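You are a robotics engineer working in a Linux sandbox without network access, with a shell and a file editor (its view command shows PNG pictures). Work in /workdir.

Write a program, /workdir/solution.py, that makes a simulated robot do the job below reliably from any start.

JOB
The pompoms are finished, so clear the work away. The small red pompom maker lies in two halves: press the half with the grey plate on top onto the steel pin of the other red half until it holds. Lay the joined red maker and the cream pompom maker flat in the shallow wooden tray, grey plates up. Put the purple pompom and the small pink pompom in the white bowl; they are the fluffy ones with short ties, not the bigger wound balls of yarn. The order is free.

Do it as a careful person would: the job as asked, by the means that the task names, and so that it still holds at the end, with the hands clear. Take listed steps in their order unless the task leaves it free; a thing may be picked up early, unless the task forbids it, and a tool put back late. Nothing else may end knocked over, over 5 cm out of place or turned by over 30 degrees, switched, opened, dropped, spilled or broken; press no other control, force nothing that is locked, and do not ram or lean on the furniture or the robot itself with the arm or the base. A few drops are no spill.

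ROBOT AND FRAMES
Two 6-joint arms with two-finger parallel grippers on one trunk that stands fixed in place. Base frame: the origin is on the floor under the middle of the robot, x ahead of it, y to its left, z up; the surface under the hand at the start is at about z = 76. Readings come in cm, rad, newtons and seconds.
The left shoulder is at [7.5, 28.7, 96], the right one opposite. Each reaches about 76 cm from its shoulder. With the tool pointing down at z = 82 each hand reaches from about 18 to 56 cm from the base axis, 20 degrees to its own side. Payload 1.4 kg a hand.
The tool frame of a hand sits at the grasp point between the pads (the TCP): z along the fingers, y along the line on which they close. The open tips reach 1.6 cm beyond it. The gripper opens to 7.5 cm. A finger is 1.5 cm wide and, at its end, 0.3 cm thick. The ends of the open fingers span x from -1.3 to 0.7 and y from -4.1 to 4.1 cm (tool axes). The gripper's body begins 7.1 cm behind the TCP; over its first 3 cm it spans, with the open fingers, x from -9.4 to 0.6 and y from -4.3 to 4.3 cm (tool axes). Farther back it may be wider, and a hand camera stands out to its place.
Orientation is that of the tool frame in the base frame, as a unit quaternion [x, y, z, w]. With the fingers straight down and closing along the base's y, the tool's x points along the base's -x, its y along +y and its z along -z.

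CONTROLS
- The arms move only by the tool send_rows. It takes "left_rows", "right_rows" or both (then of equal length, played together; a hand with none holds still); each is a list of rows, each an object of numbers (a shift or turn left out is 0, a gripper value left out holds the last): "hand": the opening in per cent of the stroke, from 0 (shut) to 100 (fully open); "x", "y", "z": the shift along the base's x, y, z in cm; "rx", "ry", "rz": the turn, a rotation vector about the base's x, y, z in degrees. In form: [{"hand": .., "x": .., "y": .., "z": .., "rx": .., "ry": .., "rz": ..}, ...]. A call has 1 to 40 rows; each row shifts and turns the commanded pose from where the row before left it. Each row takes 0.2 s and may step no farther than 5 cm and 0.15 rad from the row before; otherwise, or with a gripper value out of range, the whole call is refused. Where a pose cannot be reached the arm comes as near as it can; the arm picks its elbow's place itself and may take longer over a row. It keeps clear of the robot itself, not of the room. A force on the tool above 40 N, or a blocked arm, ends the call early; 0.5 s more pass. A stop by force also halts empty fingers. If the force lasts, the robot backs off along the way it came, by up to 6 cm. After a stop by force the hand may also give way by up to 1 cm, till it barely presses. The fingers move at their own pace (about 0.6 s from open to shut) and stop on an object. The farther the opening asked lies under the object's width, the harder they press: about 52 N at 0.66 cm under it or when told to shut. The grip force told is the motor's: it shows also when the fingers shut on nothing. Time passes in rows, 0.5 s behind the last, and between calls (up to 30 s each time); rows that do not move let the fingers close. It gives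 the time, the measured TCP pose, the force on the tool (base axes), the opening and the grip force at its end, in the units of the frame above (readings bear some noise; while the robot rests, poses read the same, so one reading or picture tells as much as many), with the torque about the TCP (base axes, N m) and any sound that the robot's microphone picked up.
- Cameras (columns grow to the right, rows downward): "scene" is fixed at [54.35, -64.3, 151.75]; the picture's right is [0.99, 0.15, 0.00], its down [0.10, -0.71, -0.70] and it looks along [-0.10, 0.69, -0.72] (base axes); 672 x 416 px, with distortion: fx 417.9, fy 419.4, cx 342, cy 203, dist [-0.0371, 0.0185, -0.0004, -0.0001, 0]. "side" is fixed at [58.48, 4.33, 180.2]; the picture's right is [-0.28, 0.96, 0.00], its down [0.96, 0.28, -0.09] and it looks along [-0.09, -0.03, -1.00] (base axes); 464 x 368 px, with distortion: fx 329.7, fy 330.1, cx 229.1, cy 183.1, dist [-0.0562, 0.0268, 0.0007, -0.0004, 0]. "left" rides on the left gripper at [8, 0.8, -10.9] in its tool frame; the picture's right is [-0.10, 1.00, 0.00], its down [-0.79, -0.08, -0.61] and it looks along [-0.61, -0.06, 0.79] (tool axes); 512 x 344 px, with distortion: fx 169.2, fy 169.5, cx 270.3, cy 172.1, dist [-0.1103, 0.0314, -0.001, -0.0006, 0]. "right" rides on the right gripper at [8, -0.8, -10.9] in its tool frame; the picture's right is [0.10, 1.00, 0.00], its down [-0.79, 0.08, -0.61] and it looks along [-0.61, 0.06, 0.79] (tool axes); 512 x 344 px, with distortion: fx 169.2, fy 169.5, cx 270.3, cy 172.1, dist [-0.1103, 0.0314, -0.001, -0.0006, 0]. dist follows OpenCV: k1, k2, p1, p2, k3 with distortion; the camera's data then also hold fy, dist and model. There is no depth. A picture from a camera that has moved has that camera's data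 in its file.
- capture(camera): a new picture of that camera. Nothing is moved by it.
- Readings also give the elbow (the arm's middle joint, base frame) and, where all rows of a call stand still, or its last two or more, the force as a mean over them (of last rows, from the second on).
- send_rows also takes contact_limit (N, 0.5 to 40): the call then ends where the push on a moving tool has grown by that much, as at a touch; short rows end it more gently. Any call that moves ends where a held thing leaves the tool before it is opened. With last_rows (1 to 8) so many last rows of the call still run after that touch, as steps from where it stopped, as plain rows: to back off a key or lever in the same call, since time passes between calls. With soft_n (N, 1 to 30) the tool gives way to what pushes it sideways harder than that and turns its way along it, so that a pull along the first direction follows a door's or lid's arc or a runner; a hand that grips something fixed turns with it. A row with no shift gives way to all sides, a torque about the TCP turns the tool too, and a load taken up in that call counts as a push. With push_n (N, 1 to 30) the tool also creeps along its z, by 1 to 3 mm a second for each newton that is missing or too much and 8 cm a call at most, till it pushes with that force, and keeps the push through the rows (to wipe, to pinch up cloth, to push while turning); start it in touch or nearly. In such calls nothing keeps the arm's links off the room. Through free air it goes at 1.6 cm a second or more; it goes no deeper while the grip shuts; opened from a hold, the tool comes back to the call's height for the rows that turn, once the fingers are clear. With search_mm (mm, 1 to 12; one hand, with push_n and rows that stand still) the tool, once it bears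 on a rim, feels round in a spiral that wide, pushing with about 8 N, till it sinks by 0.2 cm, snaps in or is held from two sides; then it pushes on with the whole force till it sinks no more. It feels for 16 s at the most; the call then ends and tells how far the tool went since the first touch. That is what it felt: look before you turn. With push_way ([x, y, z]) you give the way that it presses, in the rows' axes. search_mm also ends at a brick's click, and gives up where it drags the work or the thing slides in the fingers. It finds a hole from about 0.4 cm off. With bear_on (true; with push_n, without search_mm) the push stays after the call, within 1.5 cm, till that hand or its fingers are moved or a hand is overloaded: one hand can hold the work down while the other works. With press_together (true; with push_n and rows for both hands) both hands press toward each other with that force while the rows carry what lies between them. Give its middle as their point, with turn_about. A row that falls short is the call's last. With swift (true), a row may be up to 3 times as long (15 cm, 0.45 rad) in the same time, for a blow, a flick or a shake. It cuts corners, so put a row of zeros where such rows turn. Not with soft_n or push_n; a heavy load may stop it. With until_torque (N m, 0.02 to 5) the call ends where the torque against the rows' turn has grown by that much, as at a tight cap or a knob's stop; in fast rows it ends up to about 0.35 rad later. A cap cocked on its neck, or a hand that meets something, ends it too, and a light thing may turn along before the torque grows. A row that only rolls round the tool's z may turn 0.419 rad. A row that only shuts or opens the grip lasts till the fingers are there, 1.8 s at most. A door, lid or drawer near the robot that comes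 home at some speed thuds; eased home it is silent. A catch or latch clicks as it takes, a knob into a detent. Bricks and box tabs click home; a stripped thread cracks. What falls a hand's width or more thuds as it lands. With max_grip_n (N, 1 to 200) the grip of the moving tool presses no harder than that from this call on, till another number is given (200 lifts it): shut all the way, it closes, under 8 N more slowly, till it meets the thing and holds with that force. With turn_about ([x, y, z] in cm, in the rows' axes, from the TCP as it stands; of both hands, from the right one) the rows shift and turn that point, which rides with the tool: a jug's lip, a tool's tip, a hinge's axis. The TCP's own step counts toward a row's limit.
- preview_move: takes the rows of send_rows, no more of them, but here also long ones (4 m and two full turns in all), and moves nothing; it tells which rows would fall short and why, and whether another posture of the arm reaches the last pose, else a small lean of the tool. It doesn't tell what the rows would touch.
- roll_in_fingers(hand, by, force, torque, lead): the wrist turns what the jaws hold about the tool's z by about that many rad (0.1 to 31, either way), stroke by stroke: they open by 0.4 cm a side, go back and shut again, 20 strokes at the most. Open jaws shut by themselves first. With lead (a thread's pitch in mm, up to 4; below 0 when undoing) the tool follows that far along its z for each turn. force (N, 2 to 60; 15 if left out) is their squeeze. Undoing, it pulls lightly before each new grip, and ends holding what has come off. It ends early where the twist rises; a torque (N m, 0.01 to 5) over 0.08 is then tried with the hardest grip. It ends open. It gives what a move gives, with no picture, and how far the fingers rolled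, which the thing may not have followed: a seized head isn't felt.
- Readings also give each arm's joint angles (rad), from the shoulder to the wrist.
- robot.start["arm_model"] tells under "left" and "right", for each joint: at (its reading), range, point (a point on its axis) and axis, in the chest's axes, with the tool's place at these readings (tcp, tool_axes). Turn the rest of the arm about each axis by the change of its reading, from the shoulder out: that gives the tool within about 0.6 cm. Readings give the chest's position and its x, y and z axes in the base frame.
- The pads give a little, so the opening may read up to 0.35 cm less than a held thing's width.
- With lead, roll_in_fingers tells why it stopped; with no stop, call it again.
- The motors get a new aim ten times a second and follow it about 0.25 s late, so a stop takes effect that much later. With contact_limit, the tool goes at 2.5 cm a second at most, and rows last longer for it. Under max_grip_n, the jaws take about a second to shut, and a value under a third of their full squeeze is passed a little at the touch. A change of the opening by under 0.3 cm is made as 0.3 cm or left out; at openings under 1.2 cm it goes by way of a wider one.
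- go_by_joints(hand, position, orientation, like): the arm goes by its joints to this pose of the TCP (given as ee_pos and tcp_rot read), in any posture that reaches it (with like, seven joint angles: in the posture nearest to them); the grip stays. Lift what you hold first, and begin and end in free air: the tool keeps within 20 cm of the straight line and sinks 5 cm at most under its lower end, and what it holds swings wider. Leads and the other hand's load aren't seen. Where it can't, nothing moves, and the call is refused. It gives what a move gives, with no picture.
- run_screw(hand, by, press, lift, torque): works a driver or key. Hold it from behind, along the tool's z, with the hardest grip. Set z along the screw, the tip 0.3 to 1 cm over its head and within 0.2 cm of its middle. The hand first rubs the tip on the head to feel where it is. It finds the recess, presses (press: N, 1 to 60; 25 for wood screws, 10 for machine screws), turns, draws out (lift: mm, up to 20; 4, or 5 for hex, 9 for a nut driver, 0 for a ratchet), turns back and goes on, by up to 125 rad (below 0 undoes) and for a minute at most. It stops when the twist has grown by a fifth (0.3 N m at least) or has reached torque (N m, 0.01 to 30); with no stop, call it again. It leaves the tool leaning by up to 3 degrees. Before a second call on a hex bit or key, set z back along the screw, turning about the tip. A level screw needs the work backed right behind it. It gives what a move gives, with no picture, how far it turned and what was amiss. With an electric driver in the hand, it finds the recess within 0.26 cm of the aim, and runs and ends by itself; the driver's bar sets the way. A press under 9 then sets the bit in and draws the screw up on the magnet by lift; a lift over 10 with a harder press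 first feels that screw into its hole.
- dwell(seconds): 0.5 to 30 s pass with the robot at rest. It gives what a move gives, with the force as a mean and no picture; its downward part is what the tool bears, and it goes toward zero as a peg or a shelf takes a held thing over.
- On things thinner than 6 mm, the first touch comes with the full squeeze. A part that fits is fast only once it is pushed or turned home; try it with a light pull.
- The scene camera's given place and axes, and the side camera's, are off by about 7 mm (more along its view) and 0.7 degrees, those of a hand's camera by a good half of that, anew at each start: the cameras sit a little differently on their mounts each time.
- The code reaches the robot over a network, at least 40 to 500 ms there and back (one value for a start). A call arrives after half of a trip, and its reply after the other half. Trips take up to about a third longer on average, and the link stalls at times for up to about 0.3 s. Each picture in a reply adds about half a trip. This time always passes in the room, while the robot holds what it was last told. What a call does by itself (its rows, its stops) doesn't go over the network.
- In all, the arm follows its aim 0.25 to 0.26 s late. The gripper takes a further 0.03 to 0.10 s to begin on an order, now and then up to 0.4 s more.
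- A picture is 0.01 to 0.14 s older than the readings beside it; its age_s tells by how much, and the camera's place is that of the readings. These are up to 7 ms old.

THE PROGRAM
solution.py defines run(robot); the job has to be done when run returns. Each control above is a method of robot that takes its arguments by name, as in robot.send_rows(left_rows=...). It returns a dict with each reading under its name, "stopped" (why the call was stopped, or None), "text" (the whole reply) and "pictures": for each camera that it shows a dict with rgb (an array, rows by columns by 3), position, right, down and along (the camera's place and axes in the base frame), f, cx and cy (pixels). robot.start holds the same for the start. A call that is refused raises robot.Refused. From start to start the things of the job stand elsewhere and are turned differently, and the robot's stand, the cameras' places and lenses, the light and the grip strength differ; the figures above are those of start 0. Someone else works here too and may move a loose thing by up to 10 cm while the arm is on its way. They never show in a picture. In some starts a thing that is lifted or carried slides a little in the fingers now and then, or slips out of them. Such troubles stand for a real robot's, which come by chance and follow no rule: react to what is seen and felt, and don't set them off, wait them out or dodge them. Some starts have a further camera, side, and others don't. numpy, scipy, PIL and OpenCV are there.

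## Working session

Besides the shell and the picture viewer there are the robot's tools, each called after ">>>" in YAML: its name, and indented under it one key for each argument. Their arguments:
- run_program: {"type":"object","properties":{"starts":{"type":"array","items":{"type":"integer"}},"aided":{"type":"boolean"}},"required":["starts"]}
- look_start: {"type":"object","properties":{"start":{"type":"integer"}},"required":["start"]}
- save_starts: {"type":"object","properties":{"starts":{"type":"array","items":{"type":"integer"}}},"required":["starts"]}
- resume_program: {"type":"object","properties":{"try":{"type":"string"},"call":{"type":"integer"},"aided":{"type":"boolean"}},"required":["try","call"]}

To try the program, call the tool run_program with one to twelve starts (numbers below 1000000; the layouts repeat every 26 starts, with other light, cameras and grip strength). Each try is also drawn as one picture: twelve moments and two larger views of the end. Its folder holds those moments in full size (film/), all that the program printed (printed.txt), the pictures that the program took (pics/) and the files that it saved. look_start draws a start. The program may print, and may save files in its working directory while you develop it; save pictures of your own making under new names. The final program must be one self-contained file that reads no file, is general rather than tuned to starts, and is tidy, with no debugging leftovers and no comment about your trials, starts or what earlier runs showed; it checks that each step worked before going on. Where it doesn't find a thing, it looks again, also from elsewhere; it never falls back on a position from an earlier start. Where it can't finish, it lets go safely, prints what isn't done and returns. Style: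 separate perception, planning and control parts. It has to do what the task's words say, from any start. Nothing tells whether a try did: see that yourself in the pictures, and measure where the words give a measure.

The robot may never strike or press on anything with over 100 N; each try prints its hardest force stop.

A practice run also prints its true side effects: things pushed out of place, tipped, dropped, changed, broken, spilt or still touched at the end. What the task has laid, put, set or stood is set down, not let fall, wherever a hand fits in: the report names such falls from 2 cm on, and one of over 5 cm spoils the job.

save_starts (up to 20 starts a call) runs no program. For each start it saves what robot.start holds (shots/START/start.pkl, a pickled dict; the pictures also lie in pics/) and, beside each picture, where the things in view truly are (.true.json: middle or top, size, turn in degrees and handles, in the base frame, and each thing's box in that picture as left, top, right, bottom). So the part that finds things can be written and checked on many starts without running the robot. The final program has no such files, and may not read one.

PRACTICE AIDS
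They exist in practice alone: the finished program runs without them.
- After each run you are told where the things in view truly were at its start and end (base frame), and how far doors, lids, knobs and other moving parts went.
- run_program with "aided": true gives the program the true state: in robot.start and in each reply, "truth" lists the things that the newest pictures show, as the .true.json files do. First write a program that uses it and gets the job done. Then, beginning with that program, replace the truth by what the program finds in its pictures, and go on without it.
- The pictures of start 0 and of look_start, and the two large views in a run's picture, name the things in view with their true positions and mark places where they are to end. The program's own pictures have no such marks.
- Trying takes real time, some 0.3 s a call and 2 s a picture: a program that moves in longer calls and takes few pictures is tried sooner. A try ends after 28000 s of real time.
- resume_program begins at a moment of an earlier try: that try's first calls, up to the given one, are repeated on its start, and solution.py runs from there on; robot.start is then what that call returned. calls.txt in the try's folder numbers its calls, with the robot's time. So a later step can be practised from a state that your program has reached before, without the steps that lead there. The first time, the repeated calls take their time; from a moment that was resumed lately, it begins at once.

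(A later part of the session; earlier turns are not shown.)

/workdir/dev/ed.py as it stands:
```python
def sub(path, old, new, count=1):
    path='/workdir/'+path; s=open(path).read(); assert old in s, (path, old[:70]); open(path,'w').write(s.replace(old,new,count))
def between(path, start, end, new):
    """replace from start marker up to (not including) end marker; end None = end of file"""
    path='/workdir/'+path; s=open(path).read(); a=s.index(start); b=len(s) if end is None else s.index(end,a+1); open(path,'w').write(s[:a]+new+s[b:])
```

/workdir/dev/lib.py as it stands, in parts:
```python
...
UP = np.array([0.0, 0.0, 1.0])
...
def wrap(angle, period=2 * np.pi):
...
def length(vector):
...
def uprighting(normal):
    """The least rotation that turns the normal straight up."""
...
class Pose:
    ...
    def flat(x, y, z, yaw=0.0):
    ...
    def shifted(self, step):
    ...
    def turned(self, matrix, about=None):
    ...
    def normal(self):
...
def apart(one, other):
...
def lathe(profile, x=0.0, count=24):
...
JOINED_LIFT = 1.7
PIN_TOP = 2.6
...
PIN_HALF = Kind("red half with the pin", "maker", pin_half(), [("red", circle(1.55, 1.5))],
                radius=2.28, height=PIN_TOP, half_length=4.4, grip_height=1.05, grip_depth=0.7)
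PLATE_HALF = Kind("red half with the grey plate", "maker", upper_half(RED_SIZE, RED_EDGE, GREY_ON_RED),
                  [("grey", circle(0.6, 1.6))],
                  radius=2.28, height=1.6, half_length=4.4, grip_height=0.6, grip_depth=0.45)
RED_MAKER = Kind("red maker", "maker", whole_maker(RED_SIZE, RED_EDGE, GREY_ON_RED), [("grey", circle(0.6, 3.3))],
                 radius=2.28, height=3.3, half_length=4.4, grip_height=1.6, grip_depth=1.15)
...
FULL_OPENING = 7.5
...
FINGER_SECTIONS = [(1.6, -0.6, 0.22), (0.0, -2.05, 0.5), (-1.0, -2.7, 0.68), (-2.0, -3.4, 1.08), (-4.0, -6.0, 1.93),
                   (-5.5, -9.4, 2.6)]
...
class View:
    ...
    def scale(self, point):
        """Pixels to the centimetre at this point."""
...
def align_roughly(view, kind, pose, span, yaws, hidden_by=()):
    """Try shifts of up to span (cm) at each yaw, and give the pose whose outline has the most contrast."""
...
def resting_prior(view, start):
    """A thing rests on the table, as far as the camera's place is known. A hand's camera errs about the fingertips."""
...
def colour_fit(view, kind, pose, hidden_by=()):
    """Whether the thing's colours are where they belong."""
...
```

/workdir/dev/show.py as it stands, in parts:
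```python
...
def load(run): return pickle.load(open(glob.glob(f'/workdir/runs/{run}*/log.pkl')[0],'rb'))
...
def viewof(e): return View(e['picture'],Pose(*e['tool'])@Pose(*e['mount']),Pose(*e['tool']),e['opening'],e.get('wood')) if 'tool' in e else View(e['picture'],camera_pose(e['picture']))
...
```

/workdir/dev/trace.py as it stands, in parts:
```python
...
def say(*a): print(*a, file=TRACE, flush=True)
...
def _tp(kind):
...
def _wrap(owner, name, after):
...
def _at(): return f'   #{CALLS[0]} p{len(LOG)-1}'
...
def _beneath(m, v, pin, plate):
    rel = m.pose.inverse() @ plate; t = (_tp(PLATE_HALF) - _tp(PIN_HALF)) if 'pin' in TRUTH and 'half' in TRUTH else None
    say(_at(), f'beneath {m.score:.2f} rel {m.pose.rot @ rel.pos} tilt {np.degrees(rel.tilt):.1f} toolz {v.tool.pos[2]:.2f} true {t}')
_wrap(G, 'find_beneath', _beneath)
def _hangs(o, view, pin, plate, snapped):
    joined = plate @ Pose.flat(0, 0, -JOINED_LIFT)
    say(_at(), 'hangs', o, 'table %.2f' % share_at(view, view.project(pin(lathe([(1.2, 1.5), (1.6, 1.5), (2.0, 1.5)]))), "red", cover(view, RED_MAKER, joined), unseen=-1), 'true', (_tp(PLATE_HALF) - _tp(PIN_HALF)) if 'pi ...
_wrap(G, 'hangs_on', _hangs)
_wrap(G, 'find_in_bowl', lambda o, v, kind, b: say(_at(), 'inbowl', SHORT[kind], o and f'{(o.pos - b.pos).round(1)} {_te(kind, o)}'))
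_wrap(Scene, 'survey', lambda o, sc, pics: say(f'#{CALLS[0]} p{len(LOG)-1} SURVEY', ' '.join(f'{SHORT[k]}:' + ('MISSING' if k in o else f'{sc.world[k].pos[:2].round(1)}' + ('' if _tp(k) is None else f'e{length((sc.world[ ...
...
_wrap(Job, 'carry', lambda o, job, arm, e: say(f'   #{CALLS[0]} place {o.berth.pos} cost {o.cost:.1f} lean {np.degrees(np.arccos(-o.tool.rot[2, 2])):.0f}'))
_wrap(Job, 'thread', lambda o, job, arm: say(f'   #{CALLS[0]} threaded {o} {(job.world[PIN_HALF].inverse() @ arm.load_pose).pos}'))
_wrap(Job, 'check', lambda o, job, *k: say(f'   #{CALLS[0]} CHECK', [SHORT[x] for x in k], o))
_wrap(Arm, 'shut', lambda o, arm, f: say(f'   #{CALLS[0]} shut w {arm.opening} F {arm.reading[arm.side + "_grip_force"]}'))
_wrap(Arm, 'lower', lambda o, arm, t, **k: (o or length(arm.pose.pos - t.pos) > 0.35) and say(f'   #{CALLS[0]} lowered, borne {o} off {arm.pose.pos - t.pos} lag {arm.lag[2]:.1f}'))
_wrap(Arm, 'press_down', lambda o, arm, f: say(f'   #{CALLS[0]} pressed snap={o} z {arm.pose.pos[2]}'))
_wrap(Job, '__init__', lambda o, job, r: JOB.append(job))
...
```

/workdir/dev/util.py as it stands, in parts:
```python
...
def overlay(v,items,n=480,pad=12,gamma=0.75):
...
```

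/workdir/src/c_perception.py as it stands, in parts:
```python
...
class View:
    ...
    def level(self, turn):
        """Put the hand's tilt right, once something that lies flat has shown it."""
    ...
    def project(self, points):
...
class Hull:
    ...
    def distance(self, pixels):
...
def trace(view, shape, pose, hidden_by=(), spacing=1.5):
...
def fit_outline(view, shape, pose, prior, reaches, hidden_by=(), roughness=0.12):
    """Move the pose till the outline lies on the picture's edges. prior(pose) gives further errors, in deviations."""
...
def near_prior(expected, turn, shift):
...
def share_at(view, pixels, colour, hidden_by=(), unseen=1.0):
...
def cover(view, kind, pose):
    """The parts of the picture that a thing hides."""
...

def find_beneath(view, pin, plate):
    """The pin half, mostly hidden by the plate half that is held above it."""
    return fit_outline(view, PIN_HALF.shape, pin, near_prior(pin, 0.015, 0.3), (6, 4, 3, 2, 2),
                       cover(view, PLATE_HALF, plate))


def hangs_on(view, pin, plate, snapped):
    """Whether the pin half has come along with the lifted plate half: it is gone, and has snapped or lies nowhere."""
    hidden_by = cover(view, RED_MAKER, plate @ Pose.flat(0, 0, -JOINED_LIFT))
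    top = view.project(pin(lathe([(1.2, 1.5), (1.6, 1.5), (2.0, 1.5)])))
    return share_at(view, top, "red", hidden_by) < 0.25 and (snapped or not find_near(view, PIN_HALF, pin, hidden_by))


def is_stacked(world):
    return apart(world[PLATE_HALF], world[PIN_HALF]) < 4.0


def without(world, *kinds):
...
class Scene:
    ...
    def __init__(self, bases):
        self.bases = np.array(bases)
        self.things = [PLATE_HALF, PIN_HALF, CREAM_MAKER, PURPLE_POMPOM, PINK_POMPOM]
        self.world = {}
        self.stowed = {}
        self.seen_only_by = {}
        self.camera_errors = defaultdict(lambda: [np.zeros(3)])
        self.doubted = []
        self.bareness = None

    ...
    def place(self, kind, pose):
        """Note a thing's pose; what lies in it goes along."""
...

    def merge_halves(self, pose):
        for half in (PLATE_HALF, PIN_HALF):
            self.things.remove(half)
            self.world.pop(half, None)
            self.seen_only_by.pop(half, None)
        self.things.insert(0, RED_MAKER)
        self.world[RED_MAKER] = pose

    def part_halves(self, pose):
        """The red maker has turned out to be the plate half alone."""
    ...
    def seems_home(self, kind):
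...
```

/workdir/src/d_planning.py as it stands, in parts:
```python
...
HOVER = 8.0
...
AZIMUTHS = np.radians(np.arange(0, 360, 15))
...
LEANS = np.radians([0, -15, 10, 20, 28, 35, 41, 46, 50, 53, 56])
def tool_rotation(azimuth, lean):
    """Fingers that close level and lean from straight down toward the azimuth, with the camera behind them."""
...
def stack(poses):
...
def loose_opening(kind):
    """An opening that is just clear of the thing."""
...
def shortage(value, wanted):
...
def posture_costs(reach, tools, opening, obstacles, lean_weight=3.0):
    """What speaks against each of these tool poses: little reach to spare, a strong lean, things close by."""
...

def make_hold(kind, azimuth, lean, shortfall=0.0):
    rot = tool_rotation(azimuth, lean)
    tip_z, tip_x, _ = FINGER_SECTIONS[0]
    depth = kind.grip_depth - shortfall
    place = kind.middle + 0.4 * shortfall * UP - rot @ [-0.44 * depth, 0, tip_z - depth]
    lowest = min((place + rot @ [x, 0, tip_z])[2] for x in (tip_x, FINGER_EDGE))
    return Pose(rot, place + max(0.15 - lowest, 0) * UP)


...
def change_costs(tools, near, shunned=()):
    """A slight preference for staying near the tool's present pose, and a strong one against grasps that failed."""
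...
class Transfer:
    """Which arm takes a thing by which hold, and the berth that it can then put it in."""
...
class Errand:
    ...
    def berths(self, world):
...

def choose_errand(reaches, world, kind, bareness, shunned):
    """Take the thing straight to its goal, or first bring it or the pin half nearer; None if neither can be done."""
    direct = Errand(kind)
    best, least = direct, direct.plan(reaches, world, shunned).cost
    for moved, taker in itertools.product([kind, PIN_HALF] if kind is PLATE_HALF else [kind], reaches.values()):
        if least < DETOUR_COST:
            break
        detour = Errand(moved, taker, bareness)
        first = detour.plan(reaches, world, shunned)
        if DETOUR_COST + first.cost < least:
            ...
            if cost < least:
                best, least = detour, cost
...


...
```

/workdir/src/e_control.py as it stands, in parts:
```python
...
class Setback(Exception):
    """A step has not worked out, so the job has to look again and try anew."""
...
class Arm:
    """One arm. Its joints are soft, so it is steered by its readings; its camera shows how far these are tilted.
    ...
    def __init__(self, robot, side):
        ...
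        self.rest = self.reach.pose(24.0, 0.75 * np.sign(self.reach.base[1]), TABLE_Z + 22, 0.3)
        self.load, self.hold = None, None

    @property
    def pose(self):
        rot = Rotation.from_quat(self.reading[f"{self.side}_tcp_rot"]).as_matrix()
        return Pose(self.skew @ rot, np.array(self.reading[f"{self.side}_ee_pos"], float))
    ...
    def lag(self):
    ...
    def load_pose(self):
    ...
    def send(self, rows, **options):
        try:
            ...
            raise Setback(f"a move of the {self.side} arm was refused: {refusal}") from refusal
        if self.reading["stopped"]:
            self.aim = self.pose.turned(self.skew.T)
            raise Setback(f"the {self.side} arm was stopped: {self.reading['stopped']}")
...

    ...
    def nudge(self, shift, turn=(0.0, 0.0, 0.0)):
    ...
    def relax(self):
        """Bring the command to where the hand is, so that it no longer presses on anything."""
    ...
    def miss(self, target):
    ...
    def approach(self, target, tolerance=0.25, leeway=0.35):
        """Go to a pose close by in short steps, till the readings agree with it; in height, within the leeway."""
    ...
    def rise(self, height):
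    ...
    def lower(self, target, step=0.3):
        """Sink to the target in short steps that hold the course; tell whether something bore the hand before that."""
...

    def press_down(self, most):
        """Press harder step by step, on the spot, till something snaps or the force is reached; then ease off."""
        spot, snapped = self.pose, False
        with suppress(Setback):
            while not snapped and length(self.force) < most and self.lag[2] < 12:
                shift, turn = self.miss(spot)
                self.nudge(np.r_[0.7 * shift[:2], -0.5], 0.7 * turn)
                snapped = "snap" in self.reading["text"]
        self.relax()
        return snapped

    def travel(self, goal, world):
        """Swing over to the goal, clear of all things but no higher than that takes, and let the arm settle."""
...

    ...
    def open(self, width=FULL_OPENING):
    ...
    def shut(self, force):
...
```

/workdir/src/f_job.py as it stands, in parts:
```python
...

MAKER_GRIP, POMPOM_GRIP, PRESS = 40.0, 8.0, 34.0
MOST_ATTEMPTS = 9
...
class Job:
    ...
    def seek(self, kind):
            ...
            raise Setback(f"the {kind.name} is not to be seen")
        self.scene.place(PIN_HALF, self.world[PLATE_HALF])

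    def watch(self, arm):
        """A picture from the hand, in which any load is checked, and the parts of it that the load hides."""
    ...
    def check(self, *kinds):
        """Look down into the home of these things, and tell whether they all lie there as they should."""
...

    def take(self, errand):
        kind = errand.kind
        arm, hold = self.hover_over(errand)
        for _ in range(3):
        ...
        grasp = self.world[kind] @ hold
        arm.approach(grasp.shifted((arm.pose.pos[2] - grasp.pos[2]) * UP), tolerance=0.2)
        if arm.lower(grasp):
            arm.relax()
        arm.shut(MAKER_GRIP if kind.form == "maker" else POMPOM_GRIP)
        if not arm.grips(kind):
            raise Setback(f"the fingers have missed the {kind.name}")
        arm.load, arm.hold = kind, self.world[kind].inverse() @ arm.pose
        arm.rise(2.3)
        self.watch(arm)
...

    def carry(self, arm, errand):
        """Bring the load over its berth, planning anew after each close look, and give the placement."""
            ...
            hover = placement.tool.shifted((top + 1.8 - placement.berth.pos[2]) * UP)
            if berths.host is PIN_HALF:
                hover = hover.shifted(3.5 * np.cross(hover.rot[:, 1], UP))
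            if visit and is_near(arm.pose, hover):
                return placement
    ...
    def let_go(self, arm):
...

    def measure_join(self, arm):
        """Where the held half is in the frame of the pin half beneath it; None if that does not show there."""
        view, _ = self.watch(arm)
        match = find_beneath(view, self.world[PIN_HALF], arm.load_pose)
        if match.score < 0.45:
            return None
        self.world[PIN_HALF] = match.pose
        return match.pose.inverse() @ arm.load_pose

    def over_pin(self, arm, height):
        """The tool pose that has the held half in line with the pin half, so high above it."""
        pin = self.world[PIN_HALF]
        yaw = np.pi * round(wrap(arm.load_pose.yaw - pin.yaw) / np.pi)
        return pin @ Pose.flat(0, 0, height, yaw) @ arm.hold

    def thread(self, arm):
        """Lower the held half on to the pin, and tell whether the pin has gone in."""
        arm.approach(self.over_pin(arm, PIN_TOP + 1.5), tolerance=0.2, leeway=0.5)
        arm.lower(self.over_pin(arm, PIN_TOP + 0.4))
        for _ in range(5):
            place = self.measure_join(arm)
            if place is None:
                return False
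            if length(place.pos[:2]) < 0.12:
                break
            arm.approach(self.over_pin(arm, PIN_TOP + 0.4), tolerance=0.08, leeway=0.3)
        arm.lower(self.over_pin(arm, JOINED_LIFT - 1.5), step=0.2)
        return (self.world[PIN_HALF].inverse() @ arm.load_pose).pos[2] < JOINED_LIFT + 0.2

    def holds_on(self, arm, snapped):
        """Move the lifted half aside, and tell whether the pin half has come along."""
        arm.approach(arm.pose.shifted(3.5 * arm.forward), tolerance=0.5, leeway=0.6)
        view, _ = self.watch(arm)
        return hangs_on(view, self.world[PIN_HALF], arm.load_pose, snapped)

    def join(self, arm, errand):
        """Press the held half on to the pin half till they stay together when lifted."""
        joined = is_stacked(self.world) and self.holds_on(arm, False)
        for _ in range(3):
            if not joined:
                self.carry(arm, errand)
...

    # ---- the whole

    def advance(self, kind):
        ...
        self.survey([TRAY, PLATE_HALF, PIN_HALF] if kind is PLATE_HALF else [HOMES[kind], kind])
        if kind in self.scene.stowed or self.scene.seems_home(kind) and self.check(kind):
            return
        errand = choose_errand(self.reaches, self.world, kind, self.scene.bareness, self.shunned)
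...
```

View /workdir/v/s.png

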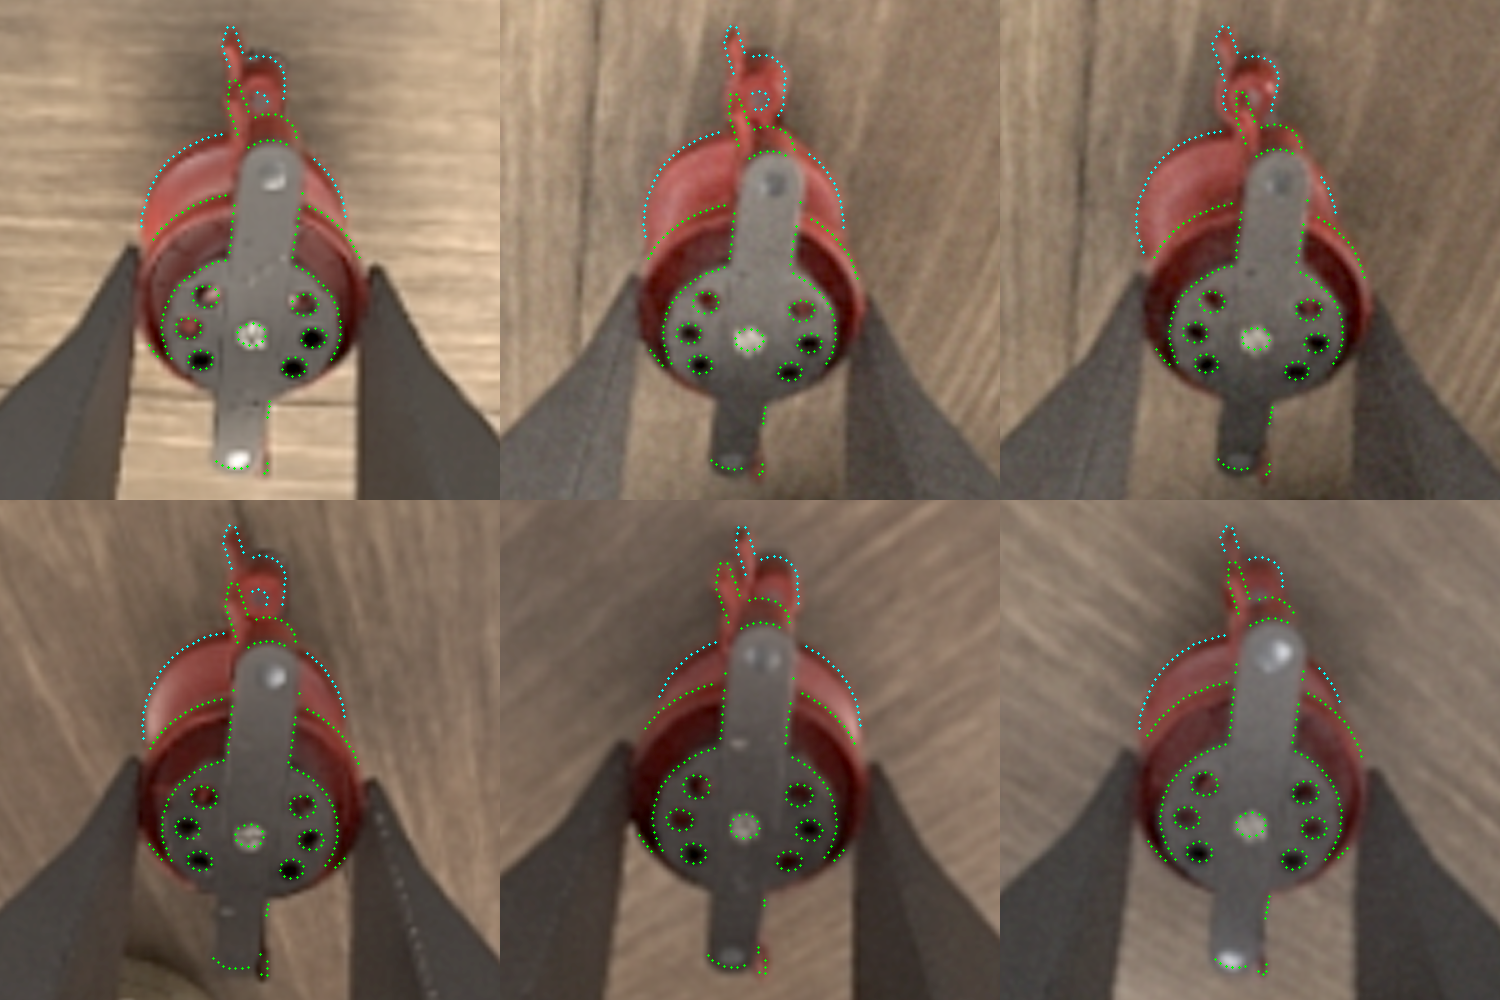

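```bash
cd /workdir/dev && cp -r ../src /tmp/src_018 && python3 - <<'EOF'
from ed import *
# ---- perception
between('src/c_perception.py','def find_beneath(','def is_stacked(','''def find_beneath(view, pin, plate):
    """The pin half, mostly hidden by the plate half that is held above it."""
    return fit_outline(view, PIN_HALF.shape, pin, near_prior(pin, 0.1, 0.3), (6, 4, 3, 2, 2),
                       cover(view, PLATE_HALF, plate))


def is_left_behind(view, pin, maker):
    """Whether the pin half still lies on the table, while the hand should have the whole maker."""
    top = view.project(pin(lathe([(1.2, 1.5), (1.6, 1.5), (2.0, 1.5)])))
    return share_at(view, top, "red", cover(view, RED_MAKER, maker), unseen=0.0) > 0.5


''')
sub('src/c_perception.py','''        self.world = {}
        self.stowed = {}
''','''        self.joined = False
        self.world = {}
        self.stowed = {}
''')
sub('src/c_perception.py','''    def merge_halves(self, pose):
        for half''','''    def merge_halves(self, pose, joined):
        """The halves have become the red maker, though they may as yet only lie on each other."""
        self.joined = joined
        for half''')
# ---- planning
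sub('src/d_planning.py','''    if berths.host is PIN_HALF:
        costs = posture_costs(reach, tools, loose_opening(kind), without(world, kind, PIN_HALF), lean_weight=80.0)
''','''    if berths.host is PIN_HALF:
        costs = pressing_costs(reach, tools, loose_opening(kind), without(world, kind, PIN_HALF))
''')
sub('src/d_planning.py','''def make_hold(''','''def pressing_costs(reach, tools, opening, obstacles):
    """A straight push and a steady hand need upright fingers and an arm that is not stretched far."""
    stretch = shortage(42.0, reach.distance(stack(tools)[1]))
    return posture_costs(reach, tools, opening, obstacles, lean_weight=80.0) + 0.4 * stretch


def make_hold(''')
sub('src/d_planning.py','''def choose_errand(''','''class Press:
    """The errand to press on the red maker's plate with the fingertips."""
    kind = RED_MAKER

    def plan(self, reaches, world, shunned=(), near=None):
        rots = [tool_rotation(azimuth, lean) for azimuth in AZIMUTHS for lean in LEANS]
        holds = [Pose(rot, self.kind.height * UP - FINGER_SECTIONS[0][0] * rot[:, 2]) for rot in rots]
        tools = [world[self.kind] @ hold for hold in holds]
        best = Transfer(np.inf)
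        for side, reach in reaches.items():
            costs = pressing_costs(reach, tools, FULL_OPENING, without(world, self.kind))
            costs += change_costs(tools, near, shunned)
            if costs.min() < best.cost:
                best = Transfer(costs.min(), side, holds[costs.argmin()])
        return best


def choose_errand(''')
# ---- control
sub('src/e_control.py','''        self.load, self.hold = None, None

    @property
    def pose''','''        self.load, self.hold = None, None
        self.heard_snap = False

    @property
    def pose''')
sub('src/e_control.py','''        if self.reading["stopped"]:
''','''        self.heard_snap |= "heard: snap" in self.reading["text"]
        if self.reading["stopped"]:
''')
between('src/e_control.py','    def press_down(','    def travel(','''    def press_down(self, most):
        """Press harder step by step, on the spot, till something has snapped or the force is reached; then ease off."""
        spot = self.pose
        with suppress(Setback):
            while not self.heard_snap and length(self.force) < most and self.lag[2] < 12:
                shift, turn = self.miss(spot)
                self.nudge(np.r_[0.7 * shift[:2], -0.5], 0.7 * turn)
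        self.relax()

''')
# ---- job
sub('src/f_job.py','MAKER_GRIP, POMPOM_GRIP, PRESS = 40.0, 8.0, 34.0','MAKER_GRIP, POMPOM_GRIP, PRESS = 60.0, 8.0, 34.0')
sub('src/f_job.py','''        self.scene.place(PIN_HALF, self.world[PLATE_HALF])
''','''        self.scene.merge_halves(self.world[PLATE_HALF], joined=False)
        raise Setback("the pin half can only lie under the other one")
''')
sub('src/f_job.py','''    def take(self, errand):
        kind = errand.kind
''','''    def close_in(self, errand):
        """Bring an open hand close over the thing, and give the arm and the pose to which it has to sink."""
        kind = errand.kind
''')
sub('src/f_job.py','''tolerance=0.2)
        if arm.lower(grasp):
''','''tolerance=0.2)
        return arm, grasp

    def take(self, errand):
        kind = errand.kind
        arm, grasp = self.close_in(errand)
        if arm.lower(grasp):
''')
between('src/f_job.py','    def measure_join(','    # ---- the whole','''    def measure_join(self, arm):
        """How far the held half is off the pin of the half beneath it, by which the hand is levelled as well."""
        view, _ = self.watch(arm)
        match = find_beneath(view, self.world[PIN_HALF], arm.load_pose)
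        if match.score < 0.45:
            raise Setback("the pin half does not show under the hand")
        turn = uprighting(match.pose.normal)
        self.world[PIN_HALF] = match.pose.turned(turn, view.tool.pos)
        arm.level(turn)
        return apart(self.world[PIN_HALF], arm.load_pose)

    def over_pin(self, arm, height):
        """The tool pose that has the held half in line with the pin half, so high above it."""
        pin = self.world[PIN_HALF]
        yaw = np.pi * round(wrap(arm.load_pose.yaw - pin.yaw) / np.pi)
        return pin @ Pose.flat(0, 0, height, yaw) @ arm.hold

    def thread(self, arm):
        """Lower the held half on to the pin till that has gone in. Where it stays on the pin's tip, aim anew."""
        arm.approach(self.over_pin(arm, PIN_TOP + 1.5), tolerance=0.2, leeway=0.5)
        for _ in range(4):
            arm.lower(self.over_pin(arm, PIN_TOP + 0.3))
            for _ in range(5):
                if self.measure_join(arm) < 0.12:
                    break
                arm.approach(self.over_pin(arm, PIN_TOP + 0.3), tolerance=0.08, leeway=0.3)
            arm.lower(self.over_pin(arm, 0.0), step=0.2)
            if arm.load_pose.pos[2] - self.world[PIN_HALF].pos[2] < JOINED_LIFT - 0.1:
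                return
            arm.rise(1.0)
        raise Setback("the pin does not go in")

    def join(self, arm, errand):
        """Press the held half on to the pin, and lift both if they snap together. Else leave them, to be pressed."""
        self.carry(arm, errand)
        arm.heard_snap = False
        self.thread(arm)
        arm.press_down(PRESS)
        pin = self.world[PIN_HALF]
        arm.load, arm.hold = RED_MAKER, Pose.flat(0, 0, JOINED_LIFT) @ arm.hold
        self.scene.merge_halves(pin, joined=arm.heard_snap)
        if not self.scene.joined:
            self.let_go(arm)
            raise Setback("the halves have not snapped together")
        arm.rise(2.5)
        arm.approach(arm.pose.shifted(3.5 * arm.forward), tolerance=0.5, leeway=0.6)
        if is_left_behind(self.watch(arm)[0], pin, arm.load_pose):
            arm.load, arm.hold = PLATE_HALF, Pose.flat(0, 0, -JOINED_LIFT) @ arm.hold
            self.scene.part_halves(arm.load_pose)
            raise Setback("the halves do not hold together")

    def press_home(self):
        """Press on the plate of the upper half with the shut fingertips."""
        arm, touch = self.close_in(Press())
        arm.shut(MAKER_GRIP)
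        arm.heard_snap = False
        if not arm.lower(touch.shifted(-1.2 * UP)):
            raise Setback("the fingertips have missed the plate")
        arm.press_down(PRESS)
        self.scene.joined = arm.heard_snap or self.attempts[RED_MAKER] > 2
        arm.rise(HOVER)
        arm.open()

''')
sub('src/f_job.py','''        if kind in self.scene.stowed or self.scene.seems_home(kind) and self.check(kind):
''','''        if kind is RED_MAKER and not self.scene.joined:
            return self.press_home()
        if kind in self.scene.stowed or self.scene.seems_home(kind) and self.check(kind):
''')
# ---- trace
between('dev/trace.py','def _hangs(',"_wrap(G, 'find_in_bowl'",'''def _hangs(o, view, pin, maker):
    say(_at(), 'left behind', o, 'table %.2f' % share_at(view, view.project(pin(lathe([(1.2, 1.5), (1.6, 1.5), (2.0, 1.5)]))), "red", cover(view, RED_MAKER, maker), unseen=-1), 'true', (_tp(PLATE_HALF) - _tp(PIN_HALF)) if 'pin' in TRUTH and 'half' in TRUTH else None)
_wrap(G, 'is_left_behind', _hangs)
''')
sub('dev/trace.py',"rel {m.pose.rot @ rel.pos} tilt {np.degrees(rel.tilt):.1f}","rel {uprighting(m.pose.normal) @ m.pose.rot @ rel.pos} tilt {np.degrees(m.pose.normal[:2]).round(1)}")
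sub('dev/trace.py',"threaded {o} {","threaded True {")
sub('dev/trace.py',"pressed snap={o} z","pressed snap={arm.heard_snap} z")
sub('dev/trace.py',"lowered, borne {o} off {arm.pose.pos - t.pos} lag {arm.lag[2]:.1f}'","lowered, borne {o} off {arm.pose.pos - t.pos} lag {arm.lag[2]:.1f}'")
EOF
cd /workdir && dev/build.sh dev/trace.py && python3 dev/names.py; sed -n '/def part_halves/,/^$/p' src/c_perception.py
```

```text
undefined []
unused []
unused methods []
long lines []
    def part_halves(self, pose):
        """The red maker has turned out to be the plate half alone."""
        self.things[:1] = [PLATE_HALF, PIN_HALF]
        self.world.pop(RED_MAKER, None)
        self.world[PLATE_HALF] = pose
```

```bash
cd /workdir/dev && python3 - <<'EOF'
from ed import *
sub('src/e_control.py','"heard: snap" in','"snap" in')
sub('src/f_job.py','''            self.scene.part_halves(arm.load_pose)
''','''            self.scene.part_halves(arm.load_pose)
            self.scene.place(PIN_HALF, pin)
''')
sub('src/f_job.py','''"""Press on the plate of the upper half with the shut fingertips."""''','''"""Press on the upper half's plate with the shut fingertips. If twice nothing snaps, it was home already."""''')
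sub('src/f_job.py','''        self.scene.joined = arm.heard_snap or self.attempts[RED_MAKER] > 2
''','''        self.attempts[Press] += 1
        self.scene.joined = arm.heard_snap or self.attempts[Press] > 1
''')
EOF
cat > /workdir/dev/nopress.py <<'EOF'

_pd = Arm.press_down
def _nopress(arm, most):
    return _pd(arm, most if arm.load is None else 0.0)
Arm.press_down = _nopress
EOF
cd /workdir && cat dev/build.sh; cat dev/trace.py dev/nopress.py > /tmp/extra.py; dev/build.sh /tmp/extra.py; python3 dev/show.py 018_start25 3 4 8 35
```

```text
#!/bin/bash
# build.sh [extra files]: solution.py = sources + extras
cd /workdir
cat src/[a-z]_*.py > dev/lib.py
cat dev/lib.py "$@" > solution.py
```

>>> run_program:
  starts: [24,21]
  aided: true

```text
start 24: the program ran to its end; ended at 594 s after 373 calls; force stops 0; side effects: none; picture: runs/019_start24/film.png
truly, at the start (base frame, cm): pompom maker middle [32.1, -3.6, 76.8], turned 135.0 degrees; wooden tray top [33.5, 19.1, 76.3], turned 74.0 degrees; pompom middle [65.9, -5.2, 78.6]; bowl top [68.1, -24.6, 76.8], turned -2.0 degrees; pompom middle [53.3, 15.0, 78.0]; red second lower arch middle [31.9, -4.3, 77.1], turned to 0.0 degrees (shut 0.0, open 180.0); red first lower arch middle [32.3, -2.9, 77.1], turned to 0.0 degrees (shut 0.0, open 180.0); wooden tray middle [33.5, 19.1, 77.5], turned 74.0 degrees; pompom maker half middle [41.0, -17.0, 76.8], turned -90.0 degrees; red first upper arch middle [40.3, -17.4, 76.5], turned to 0.0 degrees (shut 0.0, open 180.0); red second upper arch middle [41.7, -16.7, 76.5], turned to 0.0 degrees (shut 0.0, open 180.0); cream first upper arch middle [55.9, 0.7, 78.1], turned to 0.0 degrees (shut 0.0, open 180.0); pompom maker half middle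 [57.0, 1.0, 78.5], turned -90.0 degrees; cream first lower arch middle [55.9, 0.7, 77.2], turned to 0.0 degrees (shut 0.0, open 180.0); cream second upper arch middle [58.1, 1.3, 78.1], turned to 0.0 degrees (shut 0.0, open 180.0); pompom tie middle [58.0, 12.3, 76.4]
truly, at the end (base frame, cm): pompom maker middle [35.1, 25.1, 77.2], turned 105.0 degrees; wooden tray top [33.5, 19.1, 76.3], turned 74.0 degrees; pompom maker middle [31.4, 12.9, 77.2], turned 16.0 degrees; pompom middle [70.0, -24.7, 79.8]; bowl top [68.1, -24.6, 76.8], turned -2.0 degrees; pompom middle [64.9, -25.1, 79.5]; pompom maker half middle [35.1, 25.1, 78.9], turned 104.0 degrees; red first upper arch middle [35.7, 25.6, 78.6], turned to 0.0 degrees (shut 0.0, open 180.0); red second upper arch middle [34.5, 24.6, 78.6], turned to 0.0 degrees (shut 0.0, open 180.0); red first lower arch middle [35.7, 25.6, 77.5], turned to 0.0 degrees (shut 0.0, open 180.0); red second lower arch middle [34.5, 24.6, 77.5], turned to 0.0 degrees (shut 0.0, open 180.0); wooden tray middle [33.5, 19.1, 77.5], turned 74.0 degrees; orange first upper arch middle [54.9, 45.4, 78.1], turned to 0.0 degrees (shut 0.0, open 180.0); orange first lower arch middle [54.9, 45.4, 77.2], turned to 0.0 degrees (shut 0.0, open 180.0); pompom maker half middle [56.5, 45.5, 78.5], turned -98.0 degrees; cream second upper arch middle [30.8, 13.9, 78.5], turned to 0.0 degrees (shut 0.0, open 180.0)
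truly, parts that move: red second lower arch turns from 0 (shut) to 180 (open) degrees: 0 at the start, 0 to 0 on the way, 0 at the end; red first lower arch turns from 0 (shut) to 180 (open) degrees: 0 at the start, 0 to 0 on the way, 0 at the end; red first upper arch turns from 0 (shut) to 180 (open) degrees: 0 at the start, 0 to 0 on the way, 0 at the end; red second upper arch turns from 0 (shut) to 180 (open) degrees: 0 at the start, 0 to 0 on the way, 0 at the end; cream first upper arch turns from 0 (shut) to 180 (open) degrees: 0 at the start, 0 to 0 on the way, 0 at the end; cream first lower arch turns from 0 (shut) to 180 (open) degrees: 0 at the start, 0 to 0 on the way, 0 at the end; cream second upper arch turns from 0 (shut) to 180 (open) degrees: 0 at the start, 0 to 0 on the way, 0 at the end; orange first upper arch turns from 0 (shut) to 180 (open) degrees: 0 at the start, 0 to 0 on the way, 0 at the end
Looking again: the halves have not snapped together.
Done: both makers lie in the tray and both pompoms in the bowl.
calls 373 pictures 49 time 594.1 cpu 47

start 21: the program ran to its end; ended at 628 s after 400 calls; force stops 0; side effects: none; picture: runs/019_start21/film.png
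truly, at the start (base frame, cm): pompom maker middle [52.2, -11.7, 76.8], turned 95.0 degrees; wooden tray top [34.3, 31.9, 76.3], turned 68.0 degrees; pompom middle [65.9, -5.2, 78.6]; bowl top [60.4, -26.4, 76.8], turned 87.0 degrees; pompom middle [53.3, 15.0, 78.0]; pompom maker half middle [41.0, -17.0, 76.8], turned -90.0 degrees; red first upper arch middle [40.3, -17.4, 76.5], turned to 0.0 degrees (shut 0.0, open 180.0); red second upper arch middle [41.7, -16.7, 76.5], turned to 0.0 degrees (shut 0.0, open 180.0); wooden tray middle [34.3, 31.9, 77.5], turned 68.0 degrees; red second lower arch middle [51.5, -12.1, 77.1], turned to 0.0 degrees (shut 0.0, open 180.0); red first lower arch middle [52.8, -11.3, 77.1], turned to 0.0 degrees (shut 0.0, open 180.0); cream first upper arch middle [55.9, 0.7, 78.1], turned to 0.0 degrees (shut 0.0, open 180.0); pompom maker half middle [57.0, 1.0, 78.5], turned -90.0 degrees; pompom tie middle [58.0, 12.3, 76.4]; cream first lower arch middle [55.9, 0.7, 77.2], turned to 0.0 degrees (shut 0.0, open 180.0); cream second upper arch middle [58.1, 1.3, 78.1], turned to 0.0 degrees (shut 0.0, open 180.0)
truly, at the end (base frame, cm): wooden tray top [34.3, 31.9, 76.3], turned 68.0 degrees; pompom middle [62.1, -26.5, 79.6]; bowl top [60.4, -26.4, 76.8], turned 87.0 degrees; pompom middle [56.8, -26.2, 80.1]; pompom maker half middle [36.8, 37.5, 78.9], turned 97.0 degrees; red second upper arch middle [36.2, 37.1, 78.6], turned to 0.0 degrees (shut 0.0, open 180.0); red first upper arch middle [37.4, 38.0, 78.6], turned to 0.0 degrees (shut 0.0, open 180.0); red first lower arch middle [36.2, 37.1, 77.5], turned to 0.0 degrees (shut 0.0, open 180.0); red second lower arch middle [37.5, 37.9, 77.5], turned to 0.0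 degrees (shut 0.0, open 180.0); wooden tray middle [34.3, 31.9, 77.5], turned 68.0 degrees; pompom maker half middle [32.5, 27.1, 78.9], turned -83.0 degrees; cream first upper arch middle [31.5, 26.6, 78.5], turned to 0.0 degrees (shut 0.0, open 180.0); cream second upper arch middle [33.6, 27.5, 78.5], turned to 0.0 degrees (shut 0.0, open 180.0); cream first lower arch middle [31.5, 26.6, 77.6], turned to 0.0 degrees (shut 0.0, open 180.0); cream second lower arch middle [33.6, 27.5, 77.6], turned to 0.0 degrees (shut 0.0, open 180.0); orange first upper arch middle [54.9, 45.4, 78.1], turned to 0.0 degrees (shut 0.0, open 180.0)
truly, parts that move: red first upper arch turns from 0 (shut) to 180 (open) degrees: 0 at the start, 0 to 0 on the way, 0 at the end; red second upper arch turns from 0 (shut) to 180 (open) degrees: 0 at the start, 0 to 0 on the way, 0 at the end; red second lower arch turns from 0 (shut) to 180 (open) degrees: 0 at the start, 0 to 0 on the way, 0 at the end; red first lower arch turns from 0 (shut) to 180 (open) degrees: 0 at the start, 0 to 0 on the way, 0 at the end; cream first upper arch turns from 0 (shut) to 180 (open) degrees: 0 at the start, 0 to 0 on the way, 0 at the end; cream first lower arch turns from 0 (shut) to 180 (open) degrees: 0 at the start, 0 to 0 on the way, 0 at the end; cream second upper arch turns from 0 (shut) to 180 (open) degrees: 0 at the start, 0 to 0 on the way, 0 at the end; cream second lower arch turns from 0 (shut) to 180 (open) degrees: 0 at the start, 0 to 0 on the way, 0 at the end
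Looking again: the halves have not snapped together.
Done: both makers lie in the tray and both pompoms in the bowl.
calls 400 pictures 59 time 627.8 cpu 61
```

View /workdir/v/s.png

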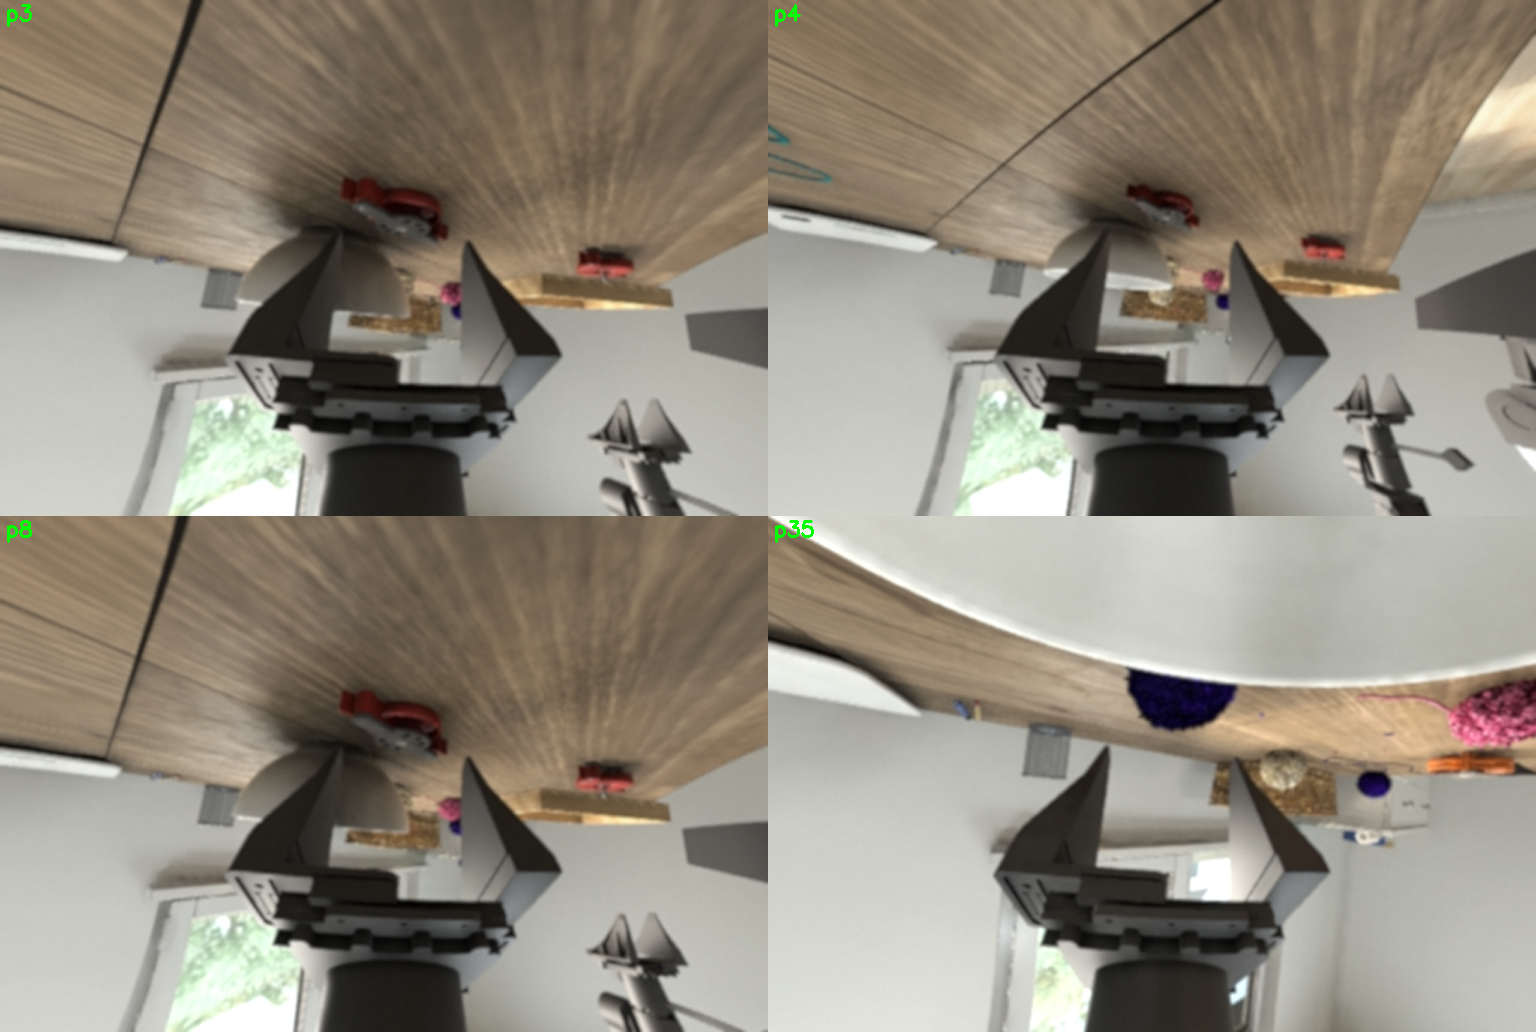

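```bash
cd /workdir && for s in 24 21; do grep -vE "^   #[0-9]+ p[0-9]+ (nb|hold)" runs/019_start$s/trace.txt | sed -n '2,/ERRAND red/p' | cut -c1-150; done; grep press_down runs/019_start24/moves.txt | cut -c1-150
```

```text
ERRAND half ('half', 'direct')
   #6 p2 see half 0.80 s1.0 [ 41.27 -17.34  76.07] d [ 0.2 -1.1  0.1] tilt [ 1.8 -2.8] err [ 0.3 -0.3]
   #6 grasp right lean 0 az -269
   #11 p3 see half 0.82 s1.0 [ 41.26 -17.37  75.87] d [-0.  -0.  -0.2] tilt [ 2.3 -0.2] err [ 0.3 -0.4]
   #30 shut w 4.49 F 54.7
   #34 p5 see pin 0.88 s0.7 [32.18 -4.23 76.26] d [ 0.6 -0.3  0.3] tilt [-1.5  1.1] err [ 0.1 -0.6]
   #34 place [32.18 -4.23 77.96] cost 0.4 lean 1
   #43 p6 beneath 0.75 rel [-0.01  0.16  2.89] tilt [ 0.3 -0.3] toolz 81.03 true [-0.1  0.2  3.5]
   #53 p7 beneath 0.78 rel [-0.08  0.02  2.64] tilt [-0.  -0.6] toolz 80.76 true [-0.1  0.   3.1]
   #70 lowered, borne True off [0.05 0.19 1.2 ] lag 1.8
   #70 threaded True [-0.11  0.19  1.19]
   #71 pressed snap=False z 79.39
   #75 SETBACK the halves have not snapped together
#81 p9 SURVEY tray:[33.3 18.6]e0.5 bowl:[ 68.3 -24.6]e0.2 red:[32.1 -3.8]e0.4 cream:[56.8  0.7] purple:[65.5 -5.4]e0.4 pink:[53.1 14.6]e0.4 {'scene': 
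   #84 p10 see red 0.75 s1.0 [32.52 -3.88 75.96] d [ 0.5 -0.  -0. ] tilt [ 1.4 -0.2] err [ 0.2 -0.4]
   #84 grasp right lean 0 az -44
   #88 p11 see red 0.80 s1.0 [32.66 -4.09 75.84] d [ 0.1 -0.2 -0.1] tilt [-0.2 -0.7] err [ 0.4 -0.6]
   #91 shut w 0.0 F 41.9
   #108 lowered, borne True off [0.15 0.18 1.44] lag 1.8
   #114 TEXT ['heard: snap']
   #115 pressed snap=True z 80.91
#121 p13 SURVEY tray:[33.7 18.6]e0.5 bowl:[ 68.3 -24.6]e0.2 red:[32.5 -3.6]e0.5 cream:[57.1  0.6] purple:[65.9 -5.4]e0.2 pink:[53.4 14.5]e0.5 {'scene'
ERRAND red ('red', 'direct')
ERRAND half ('pin', 'relay')
   #6 p2 see pin 0.82 s1.0 [ 52.22 -11.16  76.25] d [-0.3  0.6  0.2] tilt [-0.8 -1. ] err [0.  0.5]
   #6 grasp right lean 20 az -267
   #11 p3 see pin 0.81 s1.0 [ 52.04 -11.25  76.21] d [-0.2 -0.1 -0. ] tilt [ 0.1 -0. ] err [-0.2  0.5]
   #27 shut w 4.51 F 54.9
   #32 place [36. -6. 76.] cost 1.1 lean 20
   #44 lowered, borne True off [0.27 0.31 1.76] lag 1.9
#51 p8 SURVEY tray:[34.8 32.1]e0.5 bowl:[ 60.3 -26.1]e0.3 half:[ 41.1 -16.6]e0.4 pin:[36.9 -6.1]e0.4 cream:[57.1  1.2] purple:[65.9 -5. ]e0.2 pink:[53
ERRAND half ('half', 'direct')
   #53 p9 see half 0.81 s1.0 [ 40.93 -16.27  75.92] d [-0.1  0.3 -0.1] tilt [ 1.7 -0.4] err [-0.1  0.7]
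   #53 grasp right lean 0 az 88
   #58 p10 see half 0.84 s1.0 [ 40.61 -16.54  75.66] d [-0.3 -0.3 -0.3] tilt [-0.6  0.1] err [-0.4  0.5]
   #60 p11 see half 0.85 s1.0 [ 40.65 -16.75  75.79] d [ 0.  -0.2  0.1] tilt [-0.4  0.8] err [-0.4  0.2]
   #72 shut w 4.51 F 55.0
   #76 p13 see pin 0.91 s0.8 [36.02 -5.48 76.27] d [-1.1  0.2 -0.2] tilt [-0.4  2.6] err [-0.7  1. ]
   #76 place [36.02 -5.48 77.97] cost 0.6 lean 2
   #86 p14 beneath 0.80 rel [-0.14  0.33  2.86] tilt [ 0.1 -2.3] toolz 81.12 true [-0.3  0.3  3.4]
   #92 p15 beneath 0.83 rel [-0.24  0.16  2.75] tilt [ 1.8 -1.6] toolz 81.07 true [-0.3  0.1  3.2]
   #94 p16 beneath 0.83 rel [0.17 0.14 2.91] tilt [-0.9 -0.2] toolz 81.24 true [0.  0.  3.5]
   #97 p17 beneath 0.75 rel [-0.11 -0.13  2.75] tilt [1.2 0.5] toolz 81.11 true [-0.2 -0.3  3.3]
   #101 p18 beneath 0.85 rel [0.02 0.01 2.97] tilt [-0.1 -0.6] toolz 81.38 true [ 0.  -0.1  3.6]
   #116 lowered, borne True off [-0.04  0.03  1.25] lag 1.8
   #116 threaded True [ 0.01 -0.05  1.25]
   #117 pressed snap=False z 79.78
   #121 SETBACK the halves have not snapped together
#126 p20 SURVEY tray:[34.8 32.4]e0.7 bowl:[ 60.3 -25.8]e0.6 red:[36.7 -5.9]e0.7 cream:[57.1  1.5] purple:[65.9 -4.7]e0.5 pink:[53.6 15.4]e0.5 {'scene'
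   #128 p21 see red 0.80 s1.0 [36.78 -6.12 76.14] d [ 0.  -0.2  0.1] tilt [-1.5 -0.3] 
   #128 grasp right lean 0 az -66
   #132 p22 see red 0.78 s1.0 [36.85 -6.33 76.13] d [ 0.1 -0.2 -0. ] tilt [-0.6 -0.2] err [0.2 0.3]
   #133 shut w 0.0 F 39.1
   #149 lowered, borne True off [0.08 0.04 1.39] lag 1.8
   #155 TEXT ['heard: snap']
   #156 pressed snap=True z 81.25
#161 p24 SURVEY tray:[34.8 32.3]e0.6 bowl:[ 60.3 -25.9]e0.5 red:[36.9 -5.6]e0.7 cream:[57.2  1.3] purple:[65.9 -4.8]e0.4 pink:[53.6 15.3]e0.4 {'scene'
ERRAND red ('red', 'direct')
71 r relax<press_down pos [32.29 -3.97 79.39] lag [-0.03  0.05  0.07] [0.1 0.1 0. ] F [0.2, 0.2, 1.4] w 4.49 55.2 t 103.2
109 r press_down<_nopress pos [32.79 -3.87 80.96] lag [0.34 0.5  2.27] [ 1.7 -0.7 -0.2] F [0.3, 0.3, 11.0] w 0.0 41.4 t 164.9
110 r press_down<_nopress pos [32.78 -3.78 80.92] lag [0.31 0.62 2.73] [ 2.  -0.7 -0. ] F [-1.3, -3.5, 13.1] w 0.0 40.9 t 165.9
111 r press_down<_nopress pos [32.79 -3.75 80.9 ] lag [0.3  0.74 3.21] [ 2.4 -0.6 -0.1] F [-0.6, -0.8, 16.1] w 0.0 41.3 t 166.9
112 r press_down<_nopress pos [32.82 -3.73 80.89] lag [0.32 0.87 3.7 ] [ 2.9 -0.4  0.2] F [-2.9, -3.3, 17.5] w 0.0 41.2 t 167.9
113 r press_down<_nopress pos [32.8  -3.68 80.85] lag [0.3  1.04 4.16] [ 3.6 -0.1  0.3] F [-0.3, -1.8, 19.9] w 0.0 41.6 t 168.9
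114 r press_down<_nopress pos [32.82 -3.7  80.76] lag [0.32 1.19 4.57] [4.3 0.2 0.4] F [-1.5, -3.9, 21.2] w 0.0 41.2 t 169.9
115 r relax<press_down pos [32.78 -3.63 80.91] lag [-0.04  0.07  0.15] [ 0.4  0.2 -0.1] F [1.1, 0.8, 1.9] w 0.0 41.9 t 171.5
```

```bash
cd /workdir/dev && python3 - <<'EOF'
from show import *
L=load('018_start25'); ims=[]
for i in (2,3,4,7,8):
    e=L[i]; v=viewof(e); ex=Pose(*e['world']['half']); kind=PLATE_HALF
    start=align_roughly(v,kind,ex,1.5,ex.yaw+np.radians([0,-3,3,-7,7,-13,13]))
    wide = np.clip(0.55 * v.scale(start.pos), 2.5, 8.0)
    m=fit_outline(v,kind.shape,start,resting_prior(v,start),(wide, 0.75 * wide + 0.5, 0.4 * wide + 1.2, 2.0, 2.0))
    print(i,'%.2f'%m.score,'colour %.2f'%colour_fit(v,kind,m.pose),m.pose.pos,np.degrees(m.pose.tilt))
    ims.append(overlay(v,[(kind.shape,m.pose,())],n=300))
cv2.imwrite('/workdir/v/s.png',np.hstack(ims))
EOF
```

```text
2 0.61 colour 1.00 [ 40.79 -11.85  75.38] 2.8738340039563957
3 0.45 colour 1.00 [ 41.32 -11.67  75.28] 0.5308643977981935
4 0.35 colour 1.00 [ 41.29 -12.13  75.48] 1.5056838330245286
7 0.62 colour 1.00 [ 41.22 -11.6   75.4 ] 0.5683343325309509
8 0.47 colour 1.00 [ 41.35 -11.67  75.27] 1.0268434163363143
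```

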